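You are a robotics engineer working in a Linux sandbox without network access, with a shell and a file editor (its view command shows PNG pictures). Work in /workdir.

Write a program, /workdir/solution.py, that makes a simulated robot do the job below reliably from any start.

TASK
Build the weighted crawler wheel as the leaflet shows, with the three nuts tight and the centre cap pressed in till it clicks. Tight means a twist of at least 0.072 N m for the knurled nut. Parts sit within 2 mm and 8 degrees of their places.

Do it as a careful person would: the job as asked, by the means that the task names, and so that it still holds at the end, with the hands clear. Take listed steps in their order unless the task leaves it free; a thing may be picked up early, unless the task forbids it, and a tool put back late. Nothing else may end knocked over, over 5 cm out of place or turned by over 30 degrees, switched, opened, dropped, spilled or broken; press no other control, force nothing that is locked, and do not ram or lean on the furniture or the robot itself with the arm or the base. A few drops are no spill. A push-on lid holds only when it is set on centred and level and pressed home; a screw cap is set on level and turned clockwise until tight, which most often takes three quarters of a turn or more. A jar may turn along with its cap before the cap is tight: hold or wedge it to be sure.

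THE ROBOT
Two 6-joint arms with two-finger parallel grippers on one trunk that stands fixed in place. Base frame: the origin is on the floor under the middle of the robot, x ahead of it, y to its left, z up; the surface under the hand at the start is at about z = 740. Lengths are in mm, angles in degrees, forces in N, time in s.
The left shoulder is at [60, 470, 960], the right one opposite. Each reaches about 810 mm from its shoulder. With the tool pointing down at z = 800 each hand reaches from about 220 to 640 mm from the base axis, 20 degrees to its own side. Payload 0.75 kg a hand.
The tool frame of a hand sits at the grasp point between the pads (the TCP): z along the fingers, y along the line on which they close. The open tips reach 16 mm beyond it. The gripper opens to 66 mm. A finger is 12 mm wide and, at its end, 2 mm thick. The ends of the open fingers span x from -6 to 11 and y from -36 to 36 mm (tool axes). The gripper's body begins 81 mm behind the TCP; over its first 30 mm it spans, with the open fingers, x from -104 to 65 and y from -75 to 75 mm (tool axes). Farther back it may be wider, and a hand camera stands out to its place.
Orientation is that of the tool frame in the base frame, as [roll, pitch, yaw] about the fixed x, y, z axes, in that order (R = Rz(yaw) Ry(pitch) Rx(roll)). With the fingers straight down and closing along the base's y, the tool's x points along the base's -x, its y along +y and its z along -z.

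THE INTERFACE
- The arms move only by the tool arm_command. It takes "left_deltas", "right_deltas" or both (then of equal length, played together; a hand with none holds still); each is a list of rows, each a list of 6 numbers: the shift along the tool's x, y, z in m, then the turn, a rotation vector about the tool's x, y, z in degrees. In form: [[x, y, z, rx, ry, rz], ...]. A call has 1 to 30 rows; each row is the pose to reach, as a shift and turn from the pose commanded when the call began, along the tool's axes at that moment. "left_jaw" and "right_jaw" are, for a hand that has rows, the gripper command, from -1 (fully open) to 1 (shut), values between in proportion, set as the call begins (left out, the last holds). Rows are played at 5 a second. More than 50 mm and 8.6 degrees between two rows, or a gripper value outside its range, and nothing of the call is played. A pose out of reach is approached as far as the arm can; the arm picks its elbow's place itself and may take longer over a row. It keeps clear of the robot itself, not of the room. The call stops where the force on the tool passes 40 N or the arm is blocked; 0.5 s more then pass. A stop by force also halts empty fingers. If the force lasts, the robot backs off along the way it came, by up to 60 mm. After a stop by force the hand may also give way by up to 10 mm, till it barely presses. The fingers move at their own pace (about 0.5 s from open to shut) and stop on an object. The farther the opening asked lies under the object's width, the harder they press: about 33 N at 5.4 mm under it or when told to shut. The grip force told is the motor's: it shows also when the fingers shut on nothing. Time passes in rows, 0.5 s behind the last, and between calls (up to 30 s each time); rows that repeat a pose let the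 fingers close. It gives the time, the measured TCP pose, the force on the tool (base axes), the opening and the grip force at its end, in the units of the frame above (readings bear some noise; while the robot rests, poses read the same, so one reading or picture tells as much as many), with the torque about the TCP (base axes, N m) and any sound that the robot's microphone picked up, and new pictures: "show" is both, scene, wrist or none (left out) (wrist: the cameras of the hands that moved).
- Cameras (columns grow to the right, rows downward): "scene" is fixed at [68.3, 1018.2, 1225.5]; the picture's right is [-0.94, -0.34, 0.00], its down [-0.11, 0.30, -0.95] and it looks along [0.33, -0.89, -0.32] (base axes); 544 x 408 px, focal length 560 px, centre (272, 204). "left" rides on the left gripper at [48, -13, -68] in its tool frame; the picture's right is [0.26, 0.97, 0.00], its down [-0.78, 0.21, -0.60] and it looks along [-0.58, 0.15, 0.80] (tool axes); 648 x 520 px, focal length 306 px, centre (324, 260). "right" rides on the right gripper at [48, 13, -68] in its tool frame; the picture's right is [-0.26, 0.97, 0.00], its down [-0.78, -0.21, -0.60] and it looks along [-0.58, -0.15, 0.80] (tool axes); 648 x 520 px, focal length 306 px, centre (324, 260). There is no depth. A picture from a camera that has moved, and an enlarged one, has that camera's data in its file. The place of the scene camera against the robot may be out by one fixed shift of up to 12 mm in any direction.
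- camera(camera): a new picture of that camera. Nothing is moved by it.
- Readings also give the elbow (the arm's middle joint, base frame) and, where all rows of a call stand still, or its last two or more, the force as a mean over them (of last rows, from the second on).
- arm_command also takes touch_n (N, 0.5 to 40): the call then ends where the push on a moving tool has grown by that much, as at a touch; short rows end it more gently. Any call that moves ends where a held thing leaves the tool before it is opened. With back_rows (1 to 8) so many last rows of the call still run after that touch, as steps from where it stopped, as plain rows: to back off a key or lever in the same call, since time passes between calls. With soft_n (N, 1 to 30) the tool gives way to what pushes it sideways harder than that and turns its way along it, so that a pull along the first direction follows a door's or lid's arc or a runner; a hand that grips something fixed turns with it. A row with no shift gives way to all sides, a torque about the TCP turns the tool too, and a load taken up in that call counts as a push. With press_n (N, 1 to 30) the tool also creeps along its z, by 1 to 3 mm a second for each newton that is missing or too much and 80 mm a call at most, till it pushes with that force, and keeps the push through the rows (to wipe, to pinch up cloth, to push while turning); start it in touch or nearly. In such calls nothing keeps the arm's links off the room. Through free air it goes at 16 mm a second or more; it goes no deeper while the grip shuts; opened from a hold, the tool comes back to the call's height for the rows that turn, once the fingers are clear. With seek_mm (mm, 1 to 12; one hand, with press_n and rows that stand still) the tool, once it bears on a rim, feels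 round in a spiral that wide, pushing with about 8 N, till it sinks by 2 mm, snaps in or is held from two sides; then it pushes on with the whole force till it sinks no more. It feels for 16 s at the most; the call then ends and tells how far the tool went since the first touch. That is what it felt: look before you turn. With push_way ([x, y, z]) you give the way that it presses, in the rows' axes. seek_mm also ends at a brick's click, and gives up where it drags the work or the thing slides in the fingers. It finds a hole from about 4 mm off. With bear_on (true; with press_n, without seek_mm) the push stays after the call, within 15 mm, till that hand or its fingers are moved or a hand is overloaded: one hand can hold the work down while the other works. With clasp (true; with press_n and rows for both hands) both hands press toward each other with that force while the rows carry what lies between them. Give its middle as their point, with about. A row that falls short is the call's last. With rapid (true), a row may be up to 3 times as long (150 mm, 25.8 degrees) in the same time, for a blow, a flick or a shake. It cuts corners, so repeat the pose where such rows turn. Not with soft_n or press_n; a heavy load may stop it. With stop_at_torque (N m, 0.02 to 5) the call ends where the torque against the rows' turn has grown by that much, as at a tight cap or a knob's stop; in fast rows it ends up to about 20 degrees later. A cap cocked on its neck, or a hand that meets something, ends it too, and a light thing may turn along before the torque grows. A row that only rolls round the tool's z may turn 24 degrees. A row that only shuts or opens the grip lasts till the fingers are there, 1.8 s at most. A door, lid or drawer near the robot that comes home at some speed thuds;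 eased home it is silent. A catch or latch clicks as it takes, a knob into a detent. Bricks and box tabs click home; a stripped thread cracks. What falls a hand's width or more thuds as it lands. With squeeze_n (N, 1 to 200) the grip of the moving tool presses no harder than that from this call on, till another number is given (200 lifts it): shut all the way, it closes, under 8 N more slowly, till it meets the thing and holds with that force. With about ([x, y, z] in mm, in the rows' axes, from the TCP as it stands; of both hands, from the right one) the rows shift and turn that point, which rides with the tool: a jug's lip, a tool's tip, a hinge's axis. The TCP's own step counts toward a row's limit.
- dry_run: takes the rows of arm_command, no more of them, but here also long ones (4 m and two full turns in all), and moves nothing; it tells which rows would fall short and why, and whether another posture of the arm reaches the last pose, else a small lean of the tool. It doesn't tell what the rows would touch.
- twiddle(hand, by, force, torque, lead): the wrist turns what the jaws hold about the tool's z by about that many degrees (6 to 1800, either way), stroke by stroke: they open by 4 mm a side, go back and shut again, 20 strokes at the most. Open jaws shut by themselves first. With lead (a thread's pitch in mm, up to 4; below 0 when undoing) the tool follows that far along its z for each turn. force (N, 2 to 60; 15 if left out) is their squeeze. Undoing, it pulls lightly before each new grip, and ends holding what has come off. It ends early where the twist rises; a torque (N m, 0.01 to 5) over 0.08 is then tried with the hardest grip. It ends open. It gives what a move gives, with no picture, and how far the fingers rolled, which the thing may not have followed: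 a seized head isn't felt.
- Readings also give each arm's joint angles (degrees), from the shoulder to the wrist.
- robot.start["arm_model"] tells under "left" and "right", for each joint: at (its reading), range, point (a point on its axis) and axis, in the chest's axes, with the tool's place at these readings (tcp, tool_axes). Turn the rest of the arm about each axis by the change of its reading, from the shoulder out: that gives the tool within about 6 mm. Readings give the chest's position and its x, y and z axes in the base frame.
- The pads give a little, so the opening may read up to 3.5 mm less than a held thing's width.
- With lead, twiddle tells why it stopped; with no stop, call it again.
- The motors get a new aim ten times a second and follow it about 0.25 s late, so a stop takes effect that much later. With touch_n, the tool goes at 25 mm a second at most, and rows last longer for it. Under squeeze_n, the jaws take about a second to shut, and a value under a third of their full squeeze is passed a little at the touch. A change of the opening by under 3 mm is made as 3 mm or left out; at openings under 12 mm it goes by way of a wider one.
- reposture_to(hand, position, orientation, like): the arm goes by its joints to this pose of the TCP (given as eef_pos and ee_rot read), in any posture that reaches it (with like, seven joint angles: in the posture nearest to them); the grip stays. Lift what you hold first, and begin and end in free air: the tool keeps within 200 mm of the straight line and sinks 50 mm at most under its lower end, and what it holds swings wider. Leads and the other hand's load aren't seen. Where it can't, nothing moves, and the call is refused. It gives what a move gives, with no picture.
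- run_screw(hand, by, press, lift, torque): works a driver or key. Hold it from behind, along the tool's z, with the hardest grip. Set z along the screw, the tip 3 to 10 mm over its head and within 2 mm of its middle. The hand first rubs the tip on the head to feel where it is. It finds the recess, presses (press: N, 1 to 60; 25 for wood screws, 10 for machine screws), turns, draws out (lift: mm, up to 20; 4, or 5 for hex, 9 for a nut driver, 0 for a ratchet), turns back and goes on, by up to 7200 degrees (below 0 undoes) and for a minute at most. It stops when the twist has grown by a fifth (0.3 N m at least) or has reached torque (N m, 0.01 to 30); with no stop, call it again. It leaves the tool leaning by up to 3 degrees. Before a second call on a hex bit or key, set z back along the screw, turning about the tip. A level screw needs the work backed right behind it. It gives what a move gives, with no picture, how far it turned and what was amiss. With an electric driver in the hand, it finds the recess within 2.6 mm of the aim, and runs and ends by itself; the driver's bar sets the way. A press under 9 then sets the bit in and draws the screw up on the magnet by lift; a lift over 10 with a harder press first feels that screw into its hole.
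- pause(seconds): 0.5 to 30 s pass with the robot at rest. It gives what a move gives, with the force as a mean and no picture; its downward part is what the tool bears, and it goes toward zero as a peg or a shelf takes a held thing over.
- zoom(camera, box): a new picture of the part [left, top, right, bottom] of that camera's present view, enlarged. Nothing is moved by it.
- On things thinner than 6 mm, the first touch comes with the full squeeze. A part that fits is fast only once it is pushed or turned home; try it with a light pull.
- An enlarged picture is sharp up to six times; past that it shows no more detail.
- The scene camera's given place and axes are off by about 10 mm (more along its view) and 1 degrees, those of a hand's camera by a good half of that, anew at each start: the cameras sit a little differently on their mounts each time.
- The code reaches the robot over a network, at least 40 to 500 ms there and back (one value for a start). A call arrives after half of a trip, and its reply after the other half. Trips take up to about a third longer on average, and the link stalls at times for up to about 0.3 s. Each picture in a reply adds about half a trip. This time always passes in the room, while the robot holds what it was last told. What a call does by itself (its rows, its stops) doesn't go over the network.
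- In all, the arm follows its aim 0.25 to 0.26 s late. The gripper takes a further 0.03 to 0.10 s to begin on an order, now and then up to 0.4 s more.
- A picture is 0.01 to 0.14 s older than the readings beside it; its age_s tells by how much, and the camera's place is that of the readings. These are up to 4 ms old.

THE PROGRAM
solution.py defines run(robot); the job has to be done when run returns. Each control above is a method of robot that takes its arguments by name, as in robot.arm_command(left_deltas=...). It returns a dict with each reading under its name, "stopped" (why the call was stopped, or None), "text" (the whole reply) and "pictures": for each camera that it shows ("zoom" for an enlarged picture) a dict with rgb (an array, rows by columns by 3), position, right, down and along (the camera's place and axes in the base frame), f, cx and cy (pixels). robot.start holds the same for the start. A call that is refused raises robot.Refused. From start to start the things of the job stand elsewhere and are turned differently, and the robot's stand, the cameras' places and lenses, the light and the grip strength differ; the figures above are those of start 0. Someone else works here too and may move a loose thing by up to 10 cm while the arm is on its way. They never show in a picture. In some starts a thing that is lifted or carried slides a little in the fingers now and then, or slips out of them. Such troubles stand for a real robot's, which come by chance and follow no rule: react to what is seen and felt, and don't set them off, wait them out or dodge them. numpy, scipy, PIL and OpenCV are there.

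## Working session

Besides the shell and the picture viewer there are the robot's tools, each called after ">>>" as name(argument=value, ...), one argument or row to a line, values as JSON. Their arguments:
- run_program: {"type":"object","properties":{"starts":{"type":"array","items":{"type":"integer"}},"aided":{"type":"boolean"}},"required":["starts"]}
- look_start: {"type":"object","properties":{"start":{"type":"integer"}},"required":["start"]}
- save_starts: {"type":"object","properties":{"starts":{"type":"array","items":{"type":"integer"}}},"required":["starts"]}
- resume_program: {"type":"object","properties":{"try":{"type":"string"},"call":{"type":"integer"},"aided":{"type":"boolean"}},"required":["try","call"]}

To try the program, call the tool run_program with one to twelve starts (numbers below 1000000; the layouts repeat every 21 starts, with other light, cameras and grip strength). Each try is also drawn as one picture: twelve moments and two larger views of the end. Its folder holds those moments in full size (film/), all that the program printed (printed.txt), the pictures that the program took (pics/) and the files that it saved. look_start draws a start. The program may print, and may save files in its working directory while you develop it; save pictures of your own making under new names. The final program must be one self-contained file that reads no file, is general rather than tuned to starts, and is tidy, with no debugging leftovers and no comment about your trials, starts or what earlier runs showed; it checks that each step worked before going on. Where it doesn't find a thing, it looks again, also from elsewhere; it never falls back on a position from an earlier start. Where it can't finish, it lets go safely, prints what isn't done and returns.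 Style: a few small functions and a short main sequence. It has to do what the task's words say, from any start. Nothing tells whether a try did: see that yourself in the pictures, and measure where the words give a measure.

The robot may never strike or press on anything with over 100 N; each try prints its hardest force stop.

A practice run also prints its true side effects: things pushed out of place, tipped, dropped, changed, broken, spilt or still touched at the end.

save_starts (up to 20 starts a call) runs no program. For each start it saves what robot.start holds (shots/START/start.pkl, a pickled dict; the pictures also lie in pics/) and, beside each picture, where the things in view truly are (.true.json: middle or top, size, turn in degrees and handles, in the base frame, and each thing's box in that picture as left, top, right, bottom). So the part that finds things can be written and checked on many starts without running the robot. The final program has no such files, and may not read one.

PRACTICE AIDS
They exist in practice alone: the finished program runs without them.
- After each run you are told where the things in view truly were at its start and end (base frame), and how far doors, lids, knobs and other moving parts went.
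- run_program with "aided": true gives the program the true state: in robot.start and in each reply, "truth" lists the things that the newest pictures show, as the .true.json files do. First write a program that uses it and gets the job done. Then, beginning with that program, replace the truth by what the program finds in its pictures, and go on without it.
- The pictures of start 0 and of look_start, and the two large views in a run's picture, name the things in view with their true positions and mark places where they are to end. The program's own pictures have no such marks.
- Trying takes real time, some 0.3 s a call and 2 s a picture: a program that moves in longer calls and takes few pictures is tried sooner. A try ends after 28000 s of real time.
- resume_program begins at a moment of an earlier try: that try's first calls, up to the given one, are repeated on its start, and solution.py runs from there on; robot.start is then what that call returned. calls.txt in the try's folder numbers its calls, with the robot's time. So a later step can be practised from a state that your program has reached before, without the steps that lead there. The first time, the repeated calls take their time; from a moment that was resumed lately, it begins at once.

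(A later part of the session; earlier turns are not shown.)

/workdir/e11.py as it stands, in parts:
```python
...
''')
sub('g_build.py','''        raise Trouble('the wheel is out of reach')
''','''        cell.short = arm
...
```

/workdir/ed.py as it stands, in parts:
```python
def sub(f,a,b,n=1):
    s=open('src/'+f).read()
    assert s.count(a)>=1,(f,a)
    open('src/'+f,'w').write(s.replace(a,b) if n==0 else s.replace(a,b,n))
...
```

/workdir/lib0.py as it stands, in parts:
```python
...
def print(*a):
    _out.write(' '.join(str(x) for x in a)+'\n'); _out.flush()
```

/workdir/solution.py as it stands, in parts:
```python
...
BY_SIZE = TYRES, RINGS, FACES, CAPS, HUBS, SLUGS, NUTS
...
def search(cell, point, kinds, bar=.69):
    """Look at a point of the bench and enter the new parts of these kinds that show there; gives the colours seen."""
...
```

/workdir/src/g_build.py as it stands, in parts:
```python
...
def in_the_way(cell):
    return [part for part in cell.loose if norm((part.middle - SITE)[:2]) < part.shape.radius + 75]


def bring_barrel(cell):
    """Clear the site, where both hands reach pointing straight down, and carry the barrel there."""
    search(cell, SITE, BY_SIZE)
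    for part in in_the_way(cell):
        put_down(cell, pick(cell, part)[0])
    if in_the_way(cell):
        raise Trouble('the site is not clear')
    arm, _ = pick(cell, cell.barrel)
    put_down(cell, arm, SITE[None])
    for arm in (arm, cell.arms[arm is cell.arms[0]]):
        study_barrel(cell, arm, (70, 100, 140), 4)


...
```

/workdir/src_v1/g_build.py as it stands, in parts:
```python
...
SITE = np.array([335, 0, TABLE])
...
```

```bash
cd /workdir; grep '^\[' runs/040_start1038/dbg.txt | grep -v 'descend\|barrel left\|barrel right\|rms\| wheel 7' | cut -c1-250; ls runs/040_start1038 | grep -v '^o_'
```

```text
[3 994s c2] truth {'name': 'wheel barrel', 'centre': [344.0, 14.0, 765.0], 'size': [64.0, 64.0, 51.0], 'yaw': -20.0, 'tilt': 0, 'foot_top_z': [740.0, 791.0]} {'name': 'knurled nut', 'centre': [352.0, 35.0, 792.0], 'size': [13.0, 13.0, 11.0], 'yaw': -
[11 1006s c2] mount 0.94
[18 1014s c3] mount 0.98
[47 1123s c6] yaw 100.00 -169.28
[54 1152s c7]    press 7 10.90 [336.85  -8.34 789.59]
[55 1155s c7]    press 10 11.90 [337.12  -8.32 789.47]
[56 1158s c7]    press 13 15.70 [337.17  -8.69 789.28]
[57 1158s c8]    TRUTH ([344.0, 13.0, 765.0], -20.0, 0, [(792.0, 321)])
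[60 1171s c8]    stroke 3 0.12  89.48 11.30 [ 0.46  1.89 50.33] [-2.5, 3.3, 8.6] 20.00 [0.09, -0.01, -0.01]
[63 1175s c8]    TRUTH ([344.0, 14.0, 765.0], -20.0, 0, [(792.0, 237)])
[66 1189s c8]    stroke 3 0.12  89.46 11.30 [ 0.63  0.17 49.82] [-7.2, 8.1, 8.4] 19.90 [-0.22, -0.27, 0.02]
[69 1193s c9]    TRUTH ([344.0, 15.0, 765.0], -20.0, 0, [(792.0, 148)])
[72 1209s c9]    stroke 3 0.12  89.20 11.30 [ 1.53 -0.29 50.47] [2.5, -4.0, 10.0] 20.10 [0.21, 0.1, 0.07]
[75 1214s c9]    TRUTH ([344.0, 15.0, 765.0], -21.0, 0, [(791.0, 62)])
[78 1226s c9]    # arm_command stopped in row 20 (left hand): the torque grew by the amount asked; the commanded pose is now the measured one ['stopped in row 20 (left hand): the torque grew by the amount asked; the commanded pose is now the measured
[78 1226s c9]    stroke 3 0.12 stopped in row 20 (left hand): the torque grew by the amount 54.29 11.50 [ 3.05 -1.54 47.98] [4.3, -6.1, 2.5] 19.70 [0.23, 0.19, -0.02]
[81 1232s c9]    press 7 7.60 [336.84  -9.09 789.68]
[82 1235s c9]    press 10 12.60 [337.69  -9.15 789.43]
[83 1237s c9]    press 13 17.30 [337.9   -9.24 789.28]
[84 1237s c9]    TRUTH ([345.0, 16.0, 765.0], -23.0, 0, [(791.0, 55)])
[88 1256s c10]    stroke 3 0.12  89.42 11.90 [ 1.87 -0.7  44.8 ] [4.3, -5.8, 7.2] 19.50 [0.1, 0.0, 0.01]
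[91 1260s c10]    TRUTH ([344.0, 18.0, 765.0], -21.0, 0, [(791.0, 48)])
[95 1278s c10]    # arm_command stopped in row 27 (left hand): the held thing left the tool; the commanded pose is now the measured one ['stopped in row 27 (left hand): the held thing left the tool; the commanded pose is now the measured one']
[95 1278s c10]    stroke 3 0.11 stopped in row 27 (left hand): the held thing left the tool; 78.20 0.00 [ 9.53 -2.46 45.53] [3.7, -5.4, 2.0] 15.50 [0.2, 0.24, 0.0]
[98 1284s c10]    press 7 9.80 [339.15  -9.11 789.62]
[99 1287s c10]    press 10 14.30 [339.16  -9.19 789.56]
[100 1287s c10]    TRUTH ([340.0, 19.0, 765.0], -15.0, 0, [(791.0, 45)])
[104 1304s c10]    # arm_command stopped in row 21 (left hand): the torque grew by the amount asked; the commanded pose is now the measured one ['stopped in row 21 (left hand): the torque grew by the amount asked; the commanded pose is now the measur
[104 1304s c10]    stroke 3 0.10 stopped in row 21 (left hand): the torque grew by the amount 58.16 11.30 [ 1.64  0.37 48.91] [3.1, -5.3, 1.6] 20.10 [0.17, 0.22, -0.02]
[107 1310s c10]    press 7 5.70 [339.73  -9.25 789.59]
[108 1313s c10]    press 10 13.50 [339.86  -9.32 789.56]
[109 1316s c10]    press 13 16.40 [340.9   -9.4  789.49]
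[110 1316s c11]    TRUTH ([340.0, 19.0, 765.0], -15.0, 0, [(791.0, 43)])
[113 1324s c11]    # arm_command stopped in row 6 (left hand): the torque grew by the amount asked; the commanded pose is now the measured one ['stopped in row 6 (left hand): the torque grew by the amount asked; the commanded pose is now the measured
[113 1324s c11]    stroke 3 0.09 stopped in row 6 (left hand): the torque grew by the amount  14.96 11.50 [ 2.36  0.31 49.32] [4.0, -5.1, 2.4] 19.70 [0.17, 0.21, 0.01]
[116 1328s c11]    TIGHT True
[116 1328s c11]    TRUTH ([340.0, 20.0, 765.0], -16.0, 0, [(791.0, 42)])
[123 1349s c12]    wheel 30 0.79 [345.17  18.4  740.27] 0.24 [-1.13  0.58 -0.16] [-0.19 -0.24 -0.24]
[123 1349s c12]    TRUTH ([340.0, 20.0, 765.0], -16.0, 0, [(791.0, 42)])
cal.txt
calls.txt
dbg.txt
film
film.png
pics
printed.txt
solution.py
views.pkl
```

```bash
cd /workdir; cat > e13.py <<'EOF'
exec(open('ed.py').read())
sub('g_build.py','''    search(cell, SITE, BY_SIZE)
    for part in in_the_way(cell):
''','''    cell.short = None
    search(cell, SITE, BY_SIZE)
    for part in in_the_way(cell):
''')
EOF
python e13.py; python fin.py solution.py; cp solution.py final_v3.py; diff final_v2.py solution.py; grep -c 'dbg\|show(\|truth\|traceback' solution.py; python w3.py 0 | tail -1
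```

```text
unused top: ['run']
unused in Trouble [] set()
unused in Arm [] set()
unused in Shape [] set()
unused in View [] set()
unused in Kind [] set()
unused in Part [] set()
unused in Cell [] set()
UNDEFINED line {'speed'}
1746 lines; longest 120 [] functions 171
218c218,219
<         """Send joint commands as rows; gives the last reply."""
---
>         """Send joint commands as rows; gives the last reply. Only a turn against a twist may be stopped."""
>         allowed = ('torque', 'left the tool') if 'stop_at_torque' in options else ()
226c227,228
<             if reply['stopped'] and 'torque' not in reply['stopped'] or 'out of reach' in reply['text']:
---
>             stop = reply['stopped']
>             if stop and not any(why in stop for why in allowed) or 'out of reach' in reply['text']:
228c230
<                 raise Trouble(f"the {self.side} arm was stopped ({reply['stopped'] or 'out of reach'})")
---
>                 raise Trouble(f"the {self.side} arm was stopped ({stop or 'out of reach'})")
272c274
<         """Turn about the middle of the pads, which waist and wrist keep in place; tells whether it was stopped."""
---
>         """Turn about the middle of the pads, which waist and wrist keep in place; gives why it was stopped, if so."""
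278c280
<         return bool(self.play(aims, **options)['stopped'])
---
>         return self.play(aims, **options)['stopped'] or ''
688a691
>         self.short = None  # the arm that has fallen short of the wheel, and hands its parts over
1150,1151c1153,1154
< def open_spots(heights, arm, radius):
<     """Points of the bare table, away from the site and at an easy reach, with room for a part."""
---
> def open_spots(heights, arm, radius, handover=False):
>     """Points of the bare table, away from the site, with room for a part: at an easy reach, or toward the other arm."""
1159a1163,1164
>     if handover:
>         return spots[free][np.argsort(norm(spots[free] - SHOULDER[arm.side] * (1, -1, 1), axis=1))[:20]]
1171c1176,1177
<     cramped = {arm: len(open_spots(heights, arm, part.shape.radius)) < 5 for arm in cell.arms}
---
>     handicap = {arm: 50 * (len(open_spots(heights, arm, part.shape.radius)) < 5) + 200 * (arm is cell.short)
>                 for arm in cell.arms}
1183c1189
<                 + 8 * np.sin(np.radians(q[fit, 5] + 137 * whim)) * bool(whim) + 50 * cramped[arm])
---
>                 + 8 * np.sin(np.radians(q[fit, 5] + 137 * whim)) * bool(whim) + handicap[arm])
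1271c1277
<     spots = open_spots(heights, arm, part.shape.radius) if spots is None else spots
---
>     spots = open_spots(heights, arm, part.shape.radius, arm is cell.short) if spots is None else spots
1304c1310
<     for _ in range(5):
---
>     for _ in range(6):
1306c1312
<         if direct:
---
>         if direct and arm is not cell.short:
1346a1353
>     cell.short = None
1409c1416,1417
<         raise Trouble('the wheel is out of reach')
---
>         cell.short = arm
>         raise Trouble(f'the wheel is beyond the reach of the {arm.side} arm')
1501c1509
< TWIST, LEAST_TWIST = .12, .09  # N m: well over the 0.072 asked for, as the arm feels a twist only roughly
---
> TWISTS = .12, .09, .075  # N m: at first well over the 0.072 asked for, as the arm feels a twist only roughly
1515,1518c1523,1525
< def stroke(cell, arm, stud, first, by, step, twist=TWIST):
<     """Grip the last nut afresh and turn it; gives how far the hand turned, and whether the twist stopped it.
< 
<     The hand bears down a little, or the nut would lift the wheel off the bench."""
---
> def stroke(cell, arm, stud, first, by, step, twist=TWISTS[0]):
>     """Grip the last nut afresh and turn it; gives how far the hand turned, whether the twist stopped it,
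>     and whether the fingers slipped off. The hand bears down a little, or the nut would lift the wheel."""
1523c1530,1532
<         stopped = gripping(arm, NUTS.width) and arm.wind(by, step, stop_at_torque=twist)
---
>         if not gripping(arm, NUTS.width):
>             raise Trouble('the fingers find no nut on the stud')
>         stop = arm.wind(by, step, stop_at_torque=twist)
1531,1533c1540
<     if not gripped:
<         raise Trouble('the fingers have lost hold of a nut')
<     return turned, stopped
---
>     return turned, gripped and 'torque' in stop, not gripped or 'left the tool' in stop
1587c1594,1596
<         stroke(cell, arm, stud, -125, *((245, 8.3) if high else (55, 4, 1)))
---
>         _, _, slipped = stroke(cell, arm, stud, -125, *((245, 8.3) if high else (55, 4, 1)))
>         if slipped:
>             raise Trouble('the fingers have lost hold of a nut')
1602,1605c1611,1615
<     The late strokes ask for less, as weak fingers slip round the nut."""
<     stopped = False
<     for count, twist in enumerate(np.interp(range(16), (4, 9), (TWIST, LEAST_TWIST))):
<         if stopped or not count:
---
>     Late strokes and those after a slip ask for less, as weak fingers slip round the nut before they feel that much."""
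>     stopped, slipped, slips = False, False, 0
>     for count in range(16):
>         twist = float(np.interp(count + 2 * slips, (4, 9, 20), TWISTS))
>         if stopped or slipped or not count:
1608c1618,1619
<         before, (turned, stopped) = stopped, stroke(cell, arm, stud, first, 92, 3, float(twist))
---
>         before, (turned, stopped, slipped) = stopped, stroke(cell, arm, stud, first, 92, 3, twist)
>         slips += slipped
0
[(('bead ring', 1), 6), (('bead ring', 3), 5), (('bead ring', 4), 1), (('centre cap', 2), 5), (('centre cap', 3), 5), (('centre cap', 4), 2), (('knurled nut', 1), 12), (('knurled nut', 2), 8), (('knurled nut', 3), 17), (('spoked face', 1), 3), (('spoked face', 2), 6), (('spoked face', 3), 3), (('tyre', 1), 6), (('tyre', 3), 6)]
```

```bash
cd /workdir && cmp solution.py final_v3.py && wc -l solution.py && python -c "import ast;ast.parse(open('solution.py').read());print('ok')"
```

```text
1746 solution.py
ok
```

>>> run_program(
  starts=[1050,1051,1052,1053,1056,1058,1059,1060,1062,1065,1067,1070],
  aided=false,
)

```text
start 1050: the program ran to its end; ended at 1669 s after 716 calls; force stops 0; side effects: none; picture: runs/041_start1050/film.png
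truly, at the start (base frame, mm): wheel barrel middle [568.0, -83.0, 765.0], turned -81.0 degrees; brass slug middle [506.0, 118.0, 762.0], turned -89.0 degrees; brass slug middle [533.0, -192.0, 755.0], turned 91.0 degrees; brass slug middle [550.0, 63.0, 762.0], turned 147.0 degrees; brass slug middle [514.0, -154.0, 755.0], turned 52.0 degrees; brass slug middle [584.0, 31.0, 762.0], turned 30.0 degrees; brass slug middle [477.0, -70.0, 755.0], turned -99.0 degrees; hex hub middle [600.0, 144.0, 760.0], turned 173.0 degrees; spoked face middle [466.0, 282.0, 747.0], turned -108.0 degrees; crawler tyre middle [590.0, -288.0, 768.0], turned -86.0 degrees; bead ring middle [464.0, -288.0, 757.0], turned -92.0 degrees; knurled nut middle [436.0, -503.0, 745.0], turned 152.0 degrees; knurled nut middle [316.0, -277.0, 745.0], turned 169.0 degrees; knurled nut middle [279.0, -330.0, 745.0], turned -46.0 degrees; centre cap middle [437.0, -445.0, 755.0], turned 78.0 degrees; wheel weight board middle [536.0, 108.0, 747.0], turned -89.0 degrees
truly, at the end (base frame, mm): wheel barrel middle [340.0, -5.0, 765.0], turned -51.0 degrees; brass slug middle [323.0, -8.0, 759.0], turned -126.0 degrees; brass slug middle [358.0, -3.0, 759.0], turned 147.0 degrees; brass slug middle [347.0, 11.0, 759.0], turned 175.0 degrees; brass slug middle [351.0, -18.0, 759.0], turned 60.0 degrees; brass slug middle [334.0, -21.0, 759.0], turned 6.0 degrees; brass slug middle [329.0, 8.0, 759.0], turned -99.0 degrees; hex hub middle [340.0, -5.0, 757.0], turned 129.0 degrees; spoked face middle [340.0, -5.0, 773.0], turned -171.0 degrees; crawler tyre middle [340.0, -4.0, 762.0], turned -88.0 degrees; bead ring middle [340.0, -5.0, 783.0], turned -50.0 degrees; knurled nut middle [344.0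, -28.0, 791.0], turned -68.0 degrees; knurled nut middle [319.0, 3.0, 791.0], turned -87.0 degrees; knurled nut middle [358.0, 9.0, 791.0], turned 56.0 degrees; centre cap middle [340.0, -5.0, 785.0], turned 140.0 degrees; wheel tyre board middle [530.0, -345.0, 747.0], turned -92.0 degrees
A nut is tight: it resists 0.120 N m.
A nut is tight: it resists 0.120 N m.
A nut is tight: it resists 0.120 N m.
The wheel is built.

start 1051: the program ran to its end; ended at 1798 s after 778 calls; force stops 0; side effects: none; picture: runs/041_start1051/film.png
truly, at the start (base frame, mm): wheel barrel middle [532.0, -50.0, 765.0], turned -105.0 degrees; brass slug middle [498.0, 179.0, 762.0], turned -90.0 degrees; brass slug middle [459.0, -155.0, 755.0], turned -13.0 degrees; brass slug middle [413.0, 127.0, 762.0], turned 22.0 degrees; brass slug middle [470.0, -28.0, 755.0], turned -154.0 degrees; brass slug middle [324.0, 135.0, 755.0], turned 110.0 degrees; brass slug middle [499.0, 14.0, 755.0], turned 35.0 degrees; hex hub middle [418.0, 227.0, 760.0], turned -18.0 degrees; spoked face middle [476.0, 331.0, 747.0], turned -124.0 degrees; crawler tyre middle [577.0, -229.0, 768.0], turned 8.0 degrees; bead ring middle [460.0, -246.0, 757.0], turned -90.0 degrees; knurled nut middle [660.0, -120.0, 745.0], turned -72.0 degrees; knurled nut middle [380.0, -328.0, 745.0], turned -103.0 degrees; centre cap middle [401.0, -160.0, 748.0], turned -113.0 degrees; wheel tyre board middle [528.0, -301.0, 747.0], turned -90.0 degrees; wheel weight board middle [528.0, 169.0, 747.0], turned -90.0 degrees
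truly, at the end (base frame, mm): wheel barrel middle [312.0, 5.0, 765.0], turned -52.0 degrees; brass slug middle [301.0, 19.0, 759.0], turned 170.0 degrees; brass slug middle [318.0, 21.0, 759.0], turned -65.0 degrees; brass slug middle [305.0, -11.0, 759.0], turned 34.0 degrees; brass slug middle [295.0, 3.0, 759.0], turned -102.0 degrees; brass slug middle [323.0, -9.0, 759.0], turned 22.0 degrees; brass slug middle [329.0, 7.0, 759.0], turned 7.0 degrees; hex hub middle [312.0, 5.0, 757.0], turned -51.0 degrees; spoked face middle [312.0, 5.0, 773.0], turned -172.0 degrees; crawler tyre middle [312.0, 5.0, 762.0], turned 16.0 degrees; bead ring middle [312.0, 5.0, 783.0], turned -52.0 degrees; knurled nut middle [291.0, 14.0, 791.0], turned -114.0 degrees; knurled nut middle [315.0, -18.0, 791.0], turned 68.0 degrees; knurled nut middle [330.0, 19.0, 791.0], turned 131.0 degrees; centre cap middle [312.0, 5.0, 785.0], turned 115.0 degrees; wheel tyre board middle [528.0, -301.0, 747.0], turned -90.0 degrees
A nut is tight: it resists 0.120 N m.
A nut is tight: it resists 0.120 N m.
Could not fit a nut and tighten it: the knurled nut is not in the fingers.
A nut is tight: it resists 0.120 N m.
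The wheel is built.

start 1052: the program ran to its end; ended at 2084 s after 842 calls; force stops 0; side effects: none; picture: runs/041_start1052/film.png
truly, at the start (base frame, mm): wheel barrel middle [546.0, -16.0, 765.0], turned -77.0 degrees; brass slug middle [498.0, 229.0, 762.0], turned -90.0 degrees; brass slug middle [667.0, 287.0, 755.0], turned 95.0 degrees; brass slug middle [324.0, 249.0, 755.0], turned 26.0 degrees; brass slug middle [414.0, 108.0, 762.0], turned -85.0 degrees; brass slug middle [542.0, 272.0, 762.0], turned 97.0 degrees; brass slug middle [390.0, 39.0, 755.0], turned 50.0 degrees; hex hub middle [541.0, 48.0, 753.0], turned 36.0 degrees; spoked face middle [397.0, 375.0, 747.0], turned 180.0 degrees; crawler tyre middle [350.0, -116.0, 761.0], turned -2.0 degrees; bead ring middle [460.0, -196.0, 757.0], turned -90.0 degrees; knurled nut middle [461.0, -95.0, 745.0], turned 79.0 degrees; knurled nut middle [392.0, -30.0, 745.0], turned 68.0 degrees; knurled nut middle [474.0, 31.0, 745.0], turned 76.0 degrees; centre cap middle [556.0, -392.0, 748.0], turned 31.0 degrees; wheel tyre board middle [528.0, -251.0, 747.0], turned -90.0 degrees
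truly, at the end (base frame, mm): wheel barrel middle [328.0, 9.0, 765.0], turned -65.0 degrees; brass slug middle [346.0, 8.0, 759.0], turned -55.0 degrees; brass slug middle [335.0, -7.0, 759.0], turned 115.0 degrees; brass slug middle [338.0, 24.0, 759.0], turned 18.0 degrees; brass slug middle [311.0, 11.0, 759.0], turned -130.0 degrees; brass slug middle [318.0, -5.0, 759.0], turned 60.0 degrees; brass slug middle [321.0, 26.0, 759.0], turned -81.0 degrees; hex hub middle [328.0, 10.0, 757.0], turned -125.0 degrees; spoked face middle [328.0, 10.0, 773.0], turned 175.0 degrees; crawler tyre middle [329.0, 10.0, 762.0], turned 69.0 degrees; bead ring middle [328.0, 10.0, 783.0], turned 55.0 degrees; knurled nut middle [326.0, -13.0, 791.0], turned -75.0 degrees; knurled nut middle [309.0, 23.0, 791.0], turned -117.0 degrees; knurled nut middle [349.0, 19.0, 791.0], turned -103.0 degrees; centre cap middle [328.0, 10.0, 785.0], turned -140.0 degrees; wheel tyre board middle [528.0, -251.0, 747.0], turned -90.0 degrees
Could not fit a brass slug: the left arm was stopped (stopped in row 6 (left hand): the held thing left the tool; the commanded pose is now the measured one).
A nut is tight: it resists 0.114 N m.
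A nut is tight: it resists 0.102 N m.
A nut is tight: it resists 0.108 N m.
The wheel is built.

start 1053: the program ran to its end; ended at 2427 s after 1253 calls; force stops 0; side effects: none; picture: runs/041_start1053/film.png
truly, at the start (base frame, mm): wheel barrel middle [556.0, -10.0, 765.0], turned -80.0 degrees; brass slug middle [498.0, 229.0, 762.0], turned -90.0 degrees; brass slug middle [402.0, -6.0, 755.0], turned 155.0 degrees; brass slug middle [382.0, 367.0, 755.0], turned 135.0 degrees; brass slug middle [395.0, -46.0, 755.0], turned 103.0 degrees; brass slug middle [462.0, 315.0, 762.0], turned -158.0 degrees; brass slug middle [425.0, 309.0, 762.0], turned -177.0 degrees; hex hub middle [387.0, 232.0, 746.0], turned 83.0 degrees; spoked face middle [588.0, 154.0, 754.0], turned 165.0 degrees; crawler tyre middle [576.0, -127.0, 768.0], turned -179.0 degrees; bead ring middle [464.0, -177.0, 757.0], turned -87.0 degrees; knurled nut middle [333.0, -187.0, 745.0], turned 62.0 degrees; knurled nut middle [621.0, -378.0, 745.0], turned 122.0 degrees; knurled nut middle [536.0, -374.0, 745.0], turned 143.0 degrees; centre cap middle [350.0, -143.0, 748.0], turned -176.0 degrees; wheel weight board middle [528.0, 219.0, 747.0], turned -90.0 degrees
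truly, at the end (base frame, mm): wheel barrel middle [327.0, 6.0, 765.0], turned -149.0 degrees; spoked face middle [326.0, 5.0, 773.0], turned -29.0 degrees; crawler tyre middle [326.0, 5.0, 762.0], turned 80.0 degrees; bead ring middle [398.0, -25.0, 763.0], turned -42.0 degrees; knurled nut middle [333.0, -187.0, 745.0], turned 62.0 degrees; knurled nut middle [621.0, -378.0, 745.0], turned 122.0 degrees; knurled nut middle [536.0, -374.0, 745.0], turned 143.0 degrees; centre cap middle [350.0, -143.0, 748.0], turned -176.0 degrees; blue phase lead middle [604.0, 417.0, 750.0]; wheel tyre board middle [533.0, -229.0, 747.0], turned -87.0 degrees; wheel weight board middle [528.0, 219.0, 747.0], turned -90.0 degrees; orange phase lead middle [603.0, -459.0, 750.0]; yellow phase lead middle [603.0, 507.0, 750.0]; second lead board middle [628.0, -459.0, 743.0], turned -90.0 degrees; first lead board middle [628.0, 462.0, 743.0], turned -90.0 degrees; blue bullet plug middle [695.0, 395.0, 753.0], turned -90.0 degrees
Could not fit a spoked face: the left arm was stopped (stopped in row 7 (left hand): the held thing left the tool; the commanded pose is now the measured one).
Could not fit a bead ring: the right arm was stopped (stopped in row 6 (right hand): the held thing left the tool; the commanded pose is now the measured one).
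Could not fit a bead ring: the right arm was stopped (stopped in row 6 (right hand): the held thing left the tool; the commanded pose is now the measured one).
Could not fit a bead ring: no bead ring is to be seen.
Could not fit a bead ring: no bead ring is to be seen.
Could not fit a bead ring: no bead ring is to be seen.
Could not fit a bead ring: no bead ring is to be seen.
Could not fit a bead ring: no bead ring is to be seen.
Could not fit a bead ring: no bead ring is to be seen.
Could not fit a bead ring: no bead ring is to be seen.
Could not fit a bead ring: no bead ring is to be seen.
Not done: fit a bead ring; fit a nut and tighten it; fit a nut and tighten it; fit a nut and tighten it; press the centre cap in

start 1056: the program ran to its end; ended at 1591 s after 857 calls; force stops 0; side effects: none; picture: runs/041_start1056/film.png
truly, at the start (base frame, mm): wheel barrel middle [519.0, -8.0, 765.0], turned -86.0 degrees; brass slug middle [505.0, 226.0, 762.0], turned -91.0 degrees; brass slug middle [579.0, 158.0, 762.0], turned 10.0 degrees; brass slug middle [624.0, -62.0, 755.0], turned -119.0 degrees; brass slug middle [479.0, 47.0, 755.0], turned -82.0 degrees; brass slug middle [668.0, -61.0, 755.0], turned -173.0 degrees; brass slug middle [352.0, 88.0, 755.0], turned -92.0 degrees; hex hub middle [579.0, 31.0, 753.0], turned -19.0 degrees; spoked face middle [553.0, 279.0, 754.0], turned 158.0 degrees; crawler tyre middle [574.0, -226.0, 768.0], turned -90.0 degrees; bead ring middle [460.0, -196.0, 757.0], turned -90.0 degrees; knurled nut middle [455.0, -68.0, 745.0], turned 119.0 degrees; knurled nut middle [320.0, -260.0, 745.0], turned -29.0 degrees; knurled nut middle [465.0, -399.0, 745.0], turned 121.0 degrees; centre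 cap middle [608.0, -358.0, 755.0], turned -49.0 degrees; wheel tyre board middle [528.0, -251.0, 747.0], turned -90.0 degrees
truly, at the end (base frame, mm): wheel barrel middle [335.0, 0.0, 765.0], turned -153.0 degrees; brass slug middle [320.0, -8.0, 759.0], turned -17.0 degrees; brass slug middle [336.0, 17.0, 759.0], turned 174.0 degrees; brass slug middle [351.0, 8.0, 759.0], turned 45.0 degrees; brass slug middle [350.0, -10.0, 759.0], turned -141.0 degrees; brass slug middle [668.0, -61.0, 755.0], turned -173.0 degrees; brass slug middle [321.0, 9.0, 759.0], turned -48.0 degrees; hex hub middle [335.0, 0.0, 757.0], turned -33.0 degrees; spoked face middle [553.0, 279.0, 754.0], turned 158.0 degrees; crawler tyre middle [574.0, -226.0, 768.0], turned -90.0 degrees; knurled nut middle [320.0, -260.0, 745.0], turned -29.0 degrees; knurled nut middle [465.0, -399.0, 745.0], turned 121.0 degrees; centre cap middle [608.0, -358.0, 755.0], turned -49.0 degrees; wheel tyre board middle [528.0, -251.0, 747.0], turned -90.0 degrees; blue phase lead middle [604.0, 417.0, 750.0]; wheel weight board middle [535.0, 215.0, 747.0], turned -91.0 degrees
Could not fit a brass slug: the brass slug cannot be reached where it lies.
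Could not fit a brass slug: the brass slug cannot be reached where it lies.
Could not fit a brass slug: the brass slug cannot be reached where it lies.
Could not fit a brass slug: the brass slug cannot be reached where it lies.
Could not fit a brass slug: the brass slug cannot be reached where it lies.
Could not fit a brass slug: the brass slug cannot be reached where it lies.
Could not fit a brass slug: the brass slug cannot be reached where it lies.
Could not fit a brass slug: the brass slug cannot be reached where it lies.
Could not fit a brass slug: the brass slug cannot be reached where it lies.
Could not fit a brass slug: the brass slug cannot be reached where it lies.
Could not fit a brass slug: no brass slug is to be seen.
Not done: fit a brass slug; fit a spoked face; fit a tyre; fit a bead ring; fit a nut and tighten it; fit a nut and tighten it; fit a nut and tighten it; press the centre cap in

start 1058: the program ran to its end; ended at 2312 s after 934 calls; force stops 0; side effects: none; picture: runs/041_start1058/film.png
truly, at the start (base frame, mm): wheel barrel middle [543.0, -44.0, 765.0], turned -107.0 degrees; brass slug middle [501.0, 214.0, 762.0], turned -90.0 degrees; brass slug middle [436.0, 25.0, 755.0], turned -40.0 degrees; brass slug middle [451.0, 339.0, 745.0], turned 1.0 degrees; brass slug middle [607.0, -67.0, 755.0], turned -110.0 degrees; brass slug middle [646.0, 133.0, 762.0], turned -26.0 degrees; brass slug middle [428.0, 189.0, 762.0], turned -125.0 degrees; hex hub middle [604.0, 288.0, 760.0], turned -41.0 degrees; spoked face middle [412.0, 106.0, 752.0], turned -146.0 degrees; crawler tyre middle [577.0, -312.0, 768.0], turned 0.0 degrees; bead ring middle [435.0, -189.0, 757.0], turned -89.0 degrees; knurled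 nut middle [455.0, -249.0, 752.0], turned 91.0 degrees; knurled nut middle [388.0, -249.0, 752.0], turned 82.0 degrees; knurled nut middle [426.0, -55.0, 745.0], turned -22.0 degrees; centre cap middle [386.0, 38.0, 748.0], turned -22.0 degrees; wheel tyre board middle [504.0, -244.0, 747.0], turned -89.0 degrees
truly, at the end (base frame, mm): wheel barrel middle [315.0, 52.0, 765.0], turned -157.0 degrees; brass slug middle [328.0, 41.0, 759.0], turned 175.0 degrees; brass slug middle [301.0, 62.0, 759.0], turned 116.0 degrees; brass slug middle [331.0, 59.0, 759.0], turned 127.0 degrees; brass slug middle [312.0, 35.0, 759.0], turned 66.0 degrees; brass slug middle [298.0, 45.0, 759.0], turned -170.0 degrees; brass slug middle [317.0, 69.0, 759.0], turned 76.0 degrees; spoked face middle [315.0, 52.0, 773.0], turned -157.0 degrees; crawler tyre middle [315.0, 52.0, 762.0], turned -112.0 degrees; bead ring middle [315.0, 53.0, 783.0], turned -157.0 degrees; knurled nut middle [324.0, 31.0, 791.0], turned 129.0 degrees; knurled nut middle [328.0, 71.0, 791.0], turned 47.0 degrees; knurled nut middle [292.0, 55.0, 791.0], turned -17.0 degrees; centre cap middle [315.0, 52.0, 785.0], turned 71.0 degrees; wheel tyre board middle [504.0, -244.0, 747.0], turned -89.0 degrees; orange phase lead middle [603.0, -459.0, 750.0]
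A nut is tight: it resists 0.086 N m.
A nut is tight: it resists 0.102 N m.
A nut is tight: it resists 0.114 N m.
The wheel is built.

start 1059: the program ran to its end; ended at 1775 s after 749 calls; force stops 0; side effects: none; picture: runs/041_start1059/film.png
truly, at the start (base frame, mm): wheel barrel middle [532.0, -68.0, 765.0], turned -89.0 degrees; brass slug middle [504.0, 158.0, 762.0], turned -88.0 degrees; brass slug middle [648.0, -139.0, 755.0], turned 142.0 degrees; brass slug middle [609.0, 79.0, 762.0], turned 155.0 degrees; brass slug middle [386.0, -52.0, 755.0], turned -137.0 degrees; brass slug middle [463.0, -124.0, 755.0], turned -37.0 degrees; brass slug middle [504.0, -133.0, 755.0], turned 117.0 degrees; hex hub middle [527.0, 262.0, 760.0], turned 173.0 degrees; spoked face middle [586.0, 19.0, 751.0], turned 120.0 degrees; crawler tyre middle [566.0, -295.0, 768.0], turned -92.0 degrees; bead ring middle [453.0, -261.0, 757.0], turned -92.0 degrees; knurled nut middle [494.0, -481.0, 752.0], turned -84.0 degrees; knurled nut middle [501.0, -211.0, 752.0], turned -65.0 degrees; knurled nut middle [395.0, -88.0, 745.0], turned -108.0 degrees; centre cap middle [606.0, -160.0, 748.0], turned -168.0 degrees; wheel weight board middle [535.0, 149.0, 747.0], turned -88.0 degrees
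truly, at the end (base frame, mm): wheel barrel middle [349.0, -6.0, 765.0], turned -54.0 degrees; brass slug middle [360.0, -20.0, 759.0], turned 173.0 degrees; brass slug middle [339.0, 9.0, 759.0], turned 40.0 degrees; brass slug middle [357.0, 11.0, 759.0], turned 180.0 degrees; brass slug middle [332.0, -7.0, 759.0], turned -103.0 degrees; brass slug middle [367.0, -4.0, 759.0], turned -3.0 degrees; brass slug middle [342.0, -22.0, 759.0], turned 46.0 degrees; spoked face middle [349.0, -6.0, 773.0], turned -54.0 degrees; crawler tyre middle [349.0, -5.0, 762.0], turned -99.0 degrees; bead ring middle [349.0, -6.0, 783.0], turned -54.0 degrees; knurled nut middle [352.0, -28.0, 791.0], turned 90.0 degrees; knurled nut middle [328.0, 4.0, 791.0], turned 41.0 degrees; knurled nut middle [368.0, 8.0, 791.0], turned -20.0 degrees; centre cap middle [349.0, -6.0, 785.0], turned 172.0 degrees; wheel tyre board middle [519.0, -318.0, 747.0], turned -92.0 degrees; orange phase lead middle [531.0, -545.0, 750.0]
A nut is tight: it resists 0.120 N m.
A nut is tight: it resists 0.120 N m.
A nut is tight: it resists 0.120 N m.
The wheel is built.

start 1060: the program ran to its end; ended at 1759 s after 740 calls; force stops 0; side effects: none; picture: runs/041_start1060/film.png
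truly, at the start (base frame, mm): wheel barrel middle [553.0, 1.0, 765.0], turned -70.0 degrees; brass slug middle [498.0, 229.0, 762.0], turned -90.0 degrees; brass slug middle [529.0, 295.0, 762.0], turned -154.0 degrees; brass slug middle [436.0, 382.0, 755.0], turned -153.0 degrees; brass slug middle [557.0, 117.0, 762.0], turned 171.0 degrees; brass slug middle [516.0, -104.0, 755.0], turned 175.0 degrees; brass slug middle [451.0, 301.0, 762.0], turned -70.0 degrees; hex hub middle [370.0, 132.0, 753.0], turned -16.0 degrees; spoked face middle [385.0, 228.0, 751.0], turned -122.0 degrees; crawler tyre middle [574.0, -226.0, 768.0], turned -90.0 degrees; bead ring middle [460.0, -196.0, 757.0], turned -90.0 degrees; knurled nut middle [742.0, -277.0, 745.0], turned 122.0 degrees; knurled nut middle [374.0, -408.0, 745.0], turned -59.0 degrees; knurled nut middle [557.0, -78.0, 745.0], turned -142.0 degrees; centre cap middle [620.0, -378.0, 748.0], turned 31.0 degrees; wheel weight board middle [528.0, 219.0, 747.0], turned -90.0 degrees
truly, at the end (base frame, mm): wheel barrel middle [323.0, 10.0, 765.0], turned -62.0 degrees; brass slug middle [341.0, 10.0, 759.0], turned -154.0 degrees; brass slug middle [306.0, 11.0, 759.0], turned 153.0 degrees; brass slug middle [314.0, -5.0, 759.0], turned 176.0 degrees; brass slug middle [315.0, 26.0, 759.0], turned -20.0 degrees; brass slug middle [332.0, 25.0, 759.0], turned -33.0 degrees; brass slug middle [331.0, -5.0, 759.0], turned 169.0 degrees; hex hub middle [323.0, 11.0, 757.0], turned -62.0 degrees; spoked face middle [323.0, 10.0, 773.0], turned 178.0 degrees; crawler tyre middle [324.0, 10.0, 762.0], turned -105.0 degrees; bead ring middle [324.0, 10.0, 783.0], turned -62.0 degrees; knurled nut middle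 [323.0, -13.0, 791.0], turned -158.0 degrees; knurled nut middle [343.0, 21.0, 791.0], turned 31.0 degrees; knurled nut middle [304.0, 22.0, 791.0], turned -81.0 degrees; centre cap middle [323.0, 10.0, 785.0], turned 46.0 degrees; wheel tyre board middle [528.0, -251.0, 747.0], turned -90.0 degrees
A nut is tight: it resists 0.120 N m.
A nut is tight: it resists 0.120 N m.
A nut is tight: it resists 0.120 N m.
The wheel is built.

start 1062: the program ran to its end; ended at 1780 s after 772 calls; force stops 0; side effects: none; picture: runs/041_start1062/film.png
truly, at the start (base frame, mm): wheel barrel middle [534.0, -27.0, 765.0], turned -106.0 degrees; brass slug middle [498.0, 229.0, 762.0], turned -90.0 degrees; brass slug middle [412.0, 277.0, 762.0], turned 8.0 degrees; brass slug middle [298.0, 281.0, 755.0], turned 25.0 degrees; brass slug middle [695.0, 273.0, 755.0], turned -178.0 degrees; brass slug middle [584.0, 53.0, 755.0], turned 155.0 degrees; brass slug middle [317.0, 193.0, 755.0], turned -71.0 degrees; hex hub middle [518.0, 303.0, 760.0], turned 9.0 degrees; spoked face middle [616.0, 313.0, 754.0], turned 65.0 degrees; crawler tyre middle [391.0, 0.0, 761.0], turned -88.0 degrees; bead ring middle [462.0, -188.0, 757.0], turned -89.0 degrees; knurled nut middle [557.0, -145.0, 752.0], turned -43.0 degrees; knurled nut middle [423.0, -418.0, 745.0], turned 110.0 degrees; centre cap middle [377.0, -290.0, 748.0], turned 59.0 degrees; wheel weight board middle [528.0, 219.0, 747.0], turned -90.0 degrees; wheel tyre board middle [531.0, -243.0, 747.0], turned -89.0 degrees
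truly, at the end (base frame, mm): wheel barrel middle [351.0, -13.0, 765.0], turned -52.0 degrees; brass slug middle [340.0, 0.0, 759.0], turned 154.0 degrees; brass slug middle [333.0, -16.0, 759.0], turned -38.0 degrees; brass slug middle [368.0, -11.0, 759.0], turned -16.0 degrees; brass slug middle [358.0, 3.0, 759.0], turned 178.0 degrees; brass slug middle [362.0, -28.0, 759.0], turned 64.0 degrees; brass slug middle [344.0, -30.0, 759.0], turned -59.0 degrees; spoked face middle [351.0, -14.0, 773.0], turned 68.0 degrees; crawler tyre middle [351.0, -13.0, 762.0], turned -141.0 degrees; bead ring middle [351.0, -14.0, 783.0], turned -53.0 degrees; knurled nut middle [330.0, -5.0, 791.0], turned 51.0 degrees; knurled nut middle [369.0, 1.0, 791.0], turned -82.0 degrees; knurled nut middle [354.0, -36.0, 791.0], turned -142.0 degrees; centre cap middle [351.0, -14.0, 785.0], turned 137.0 degrees; wheel weight board middle [528.0, 219.0, 747.0], turned -90.0 degrees; blue phase lead middle [604.0, 417.0, 750.0]
A nut is tight: it resists 0.108 N m.
A nut is tight: it resists 0.120 N m.
A nut is tight: it resists 0.114 N m.
The wheel is built.

start 1065: the program ran to its end; ended at 1811 s after 786 calls; force stops 0; side effects: none; picture: runs/041_start1065/film.png
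truly, at the start (base frame, mm): wheel barrel middle [530.0, -42.0, 765.0], turned -82.0 degrees; brass slug middle [498.0, 179.0, 762.0], turned -90.0 degrees; brass slug middle [574.0, 180.0, 762.0], turned -24.0 degrees; brass slug middle [324.0, 45.0, 755.0], turned -116.0 degrees; brass slug middle [642.0, 31.0, 755.0], turned 8.0 degrees; brass slug middle [467.0, -66.0, 755.0], turned -70.0 degrees; brass slug middle [548.0, 301.0, 745.0], turned -1.0 degrees; hex hub middle [468.0, -120.0, 753.0], turned -153.0 degrees; spoked face middle [658.0, 222.0, 752.0], turned -149.0 degrees; crawler tyre middle [584.0, -239.0, 768.0], turned 161.0 degrees; bead ring middle [457.0, -243.0, 757.0], turned -92.0 degrees; knurled nut middle [647.0, -89.0, 745.0], turned -111.0 degrees; knurled nut middle [452.0, -296.0, 752.0], turned -56.0 degrees; knurled nut middle [577.0, -119.0, 745.0], turned -136.0 degrees; centre cap middle [517.0, -467.0, 750.0], turned 75.0 degrees; wheel weight board middle [528.0, 169.0, 747.0], turned -90.0 degrees
truly, at the end (base frame, mm): wheel barrel middle [322.0, -13.0, 765.0], turned -26.0 degrees; brass slug middle [337.0, -3.0, 759.0], turned -98.0 degrees; brass slug middle [324.0, -30.0, 759.0], turned 25.0 degrees; brass slug middle [308.0, -22.0, 759.0], turned -98.0 degrees; brass slug middle [338.0, -20.0, 759.0], turned 28.0 degrees; brass slug middle [321.0, 5.0, 759.0], turned -93.0 degrees; brass slug middle [306.0, -5.0, 759.0], turned -114.0 degrees; hex hub middle [322.0, -13.0, 757.0], turned -146.0 degrees; spoked face middle [322.0, -13.0, 773.0], turned -146.0 degrees; crawler tyre middle [322.0, -12.0, 762.0], turned 180.0 degrees; bead ring middle [322.0, -12.0, 783.0], turned -26.0 degrees; knurled nut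 middle [335.0, -32.0, 791.0], turned -91.0 degrees; knurled nut middle [332.0, 8.0, 791.0], turned 52.0 degrees; knurled nut middle [299.0, -15.0, 791.0], turned -26.0 degrees; centre cap middle [322.0, -13.0, 785.0], turned -129.0 degrees; wheel tyre board middle [524.0, -300.0, 747.0], turned -92.0 degrees
A nut is tight: it resists 0.120 N m.
A nut is tight: it resists 0.120 N m.
A nut is tight: it resists 0.120 N m.
The wheel is built.

start 1067: the program ran to its end; ended at 1825 s after 772 calls; force stops 0; side effects: none; picture: runs/041_start1067/film.png
truly, at the start (base frame, mm): wheel barrel middle [565.0, 8.0, 765.0], turned -73.0 degrees; brass slug middle [500.0, 239.0, 762.0], turned -90.0 degrees; brass slug middle [283.0, 169.0, 755.0], turned -20.0 degrees; brass slug middle [475.0, 117.0, 762.0], turned -164.0 degrees; brass slug middle [606.0, 302.0, 762.0], turned 90.0 degrees; brass slug middle [437.0, 46.0, 755.0], turned -57.0 degrees; brass slug middle [468.0, 368.0, 745.0], turned 180.0 degrees; hex hub middle [390.0, 355.0, 753.0], turned 10.0 degrees; spoked face middle [608.0, 184.0, 754.0], turned -77.0 degrees; crawler tyre middle [574.0, -226.0, 768.0], turned -90.0 degrees; bead ring middle [460.0, -196.0, 757.0], turned -90.0 degrees; knurled nut middle [370.0, 23.0, 745.0], turned 42.0 degrees; knurled nut middle [603.0, -382.0, 745.0], turned -39.0 degrees; knurled nut middle [653.0, -129.0, 746.0], turned 139.0 degrees; centre cap middle [573.0, -98.0, 748.0], turned 100.0 degrees; wheel tyre board middle [528.0, -251.0, 747.0], turned -90.0 degrees
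truly, at the end (base frame, mm): wheel barrel middle [325.0, 4.0, 765.0], turned -168.0 degrees; brass slug middle [319.0, -12.0, 759.0], turned -94.0 degrees; brass slug middle [331.0, 21.0, 759.0], turned 1.0 degrees; brass slug middle [313.0, 18.0, 759.0], turned 86.0 degrees; brass slug middle [342.0, 8.0, 759.0], turned -18.0 degrees; brass slug middle [337.0, -9.0, 759.0], turned -138.0 degrees; brass slug middle [307.0, 1.0, 759.0], turned 58.0 degrees; spoked face middle [325.0, 4.0, 773.0], turned -168.0 degrees; crawler tyre middle [325.0, 4.0, 762.0], turned -94.0 degrees; bead ring middle [325.0, 4.0, 783.0], turned -48.0 degrees; knurled nut middle [303.0, 12.0, 791.0], turned -48.0 degrees; knurled nut middle [330.0, -18.0, 791.0], turned -176.0 degrees; knurled nut middle [342.0, 20.0, 791.0], turned -135.0 degrees; centre cap middle [325.0, 4.0, 785.0], turned -123.0 degrees; wheel tyre board middle [528.0, -251.0, 747.0], turned -90.0 degrees; wheel weight board middle [530.0, 229.0, 747.0], turned -90.0 degrees
Could not fit a nut and tighten it: the knurled nut is not where it was.
A nut is tight: it resists 0.120 N m.
A nut is tight: it resists 0.120 N m.
A nut is tight: it resists 0.120 N m.
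The wheel is built.

start 1070: the program ran to its end; ended at 1904 s after 746 calls; force stops 0; side effects: none; picture: runs/041_start1070/film.png
truly, at the start (base frame, mm): wheel barrel middle [510.0, 14.0, 765.0], turned -96.0 degrees; brass slug middle [498.0, 229.0, 762.0], turned -90.0 degrees; brass slug middle [371.0, 120.0, 755.0], turned -43.0 degrees; brass slug middle [503.0, -47.0, 755.0], turned 147.0 degrees; brass slug middle [579.0, 65.0, 755.0], turned 130.0 degrees; brass slug middle [500.0, 283.0, 762.0], turned 170.0 degrees; brass slug middle [527.0, 312.0, 762.0], turned 73.0 degrees; hex hub middle [660.0, 163.0, 753.0], turned 162.0 degrees; spoked face middle [588.0, 278.0, 754.0], turned -76.0 degrees; crawler tyre middle [574.0, -226.0, 768.0], turned -90.0 degrees; bead ring middle [460.0, -196.0, 757.0], turned -90.0 degrees; knurled nut middle [385.0, -14.0, 745.0], turned -20.0 degrees; knurled nut middle [569.0, -348.0, 752.0], turned 141.0 degrees; knurled nut middle [409.0, -189.0, 752.0], turned 4.0 degrees; centre cap middle [443.0, -95.0, 748.0], turned 7.0 degrees; wheel tyre board middle [528.0, -251.0, 747.0], turned -90.0 degrees
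truly, at the end (base frame, mm): wheel barrel middle [324.0, 7.0, 765.0], turned -162.0 degrees; brass slug middle [319.0, -10.0, 759.0], turned -87.0 degrees; brass slug middle [311.0, 19.0, 759.0], turned -128.0 degrees; brass slug middle [327.0, 24.0, 759.0], turned 107.0 degrees; brass slug middle [340.0, 13.0, 759.0], turned 102.0 degrees; brass slug middle [307.0, 2.0, 759.0], turned 128.0 degrees; brass slug middle [336.0, -5.0, 759.0], turned -31.0 degrees; hex hub middle [323.0, 8.0, 757.0], turned 138.0 degrees; spoked face middle [324.0, 7.0, 773.0], turned -162.0 degrees; crawler tyre middle [324.0, 7.0, 762.0], turned -84.0 degrees; bead ring middle [324.0, 7.0, 783.0], turned -42.0 degrees; knurled nut middle [301.0, 12.0, 791.0], turned 67.0 degrees; knurled nut middle [339.0, 24.0, 791.0], turned -85.0 degrees; knurled nut middle [331.0, -15.0, 791.0], turned 155.0 degrees; centre cap middle [324.0, 7.0, 785.0], turned -139.0 degrees; wheel tyre board middle [528.0, -251.0, 747.0], turned -90.0 degrees
A nut is tight: it resists 0.120 N m.
A nut is tight: it resists 0.120 N m.
A nut is tight: it resists 0.120 N m.
The wheel is built.
```

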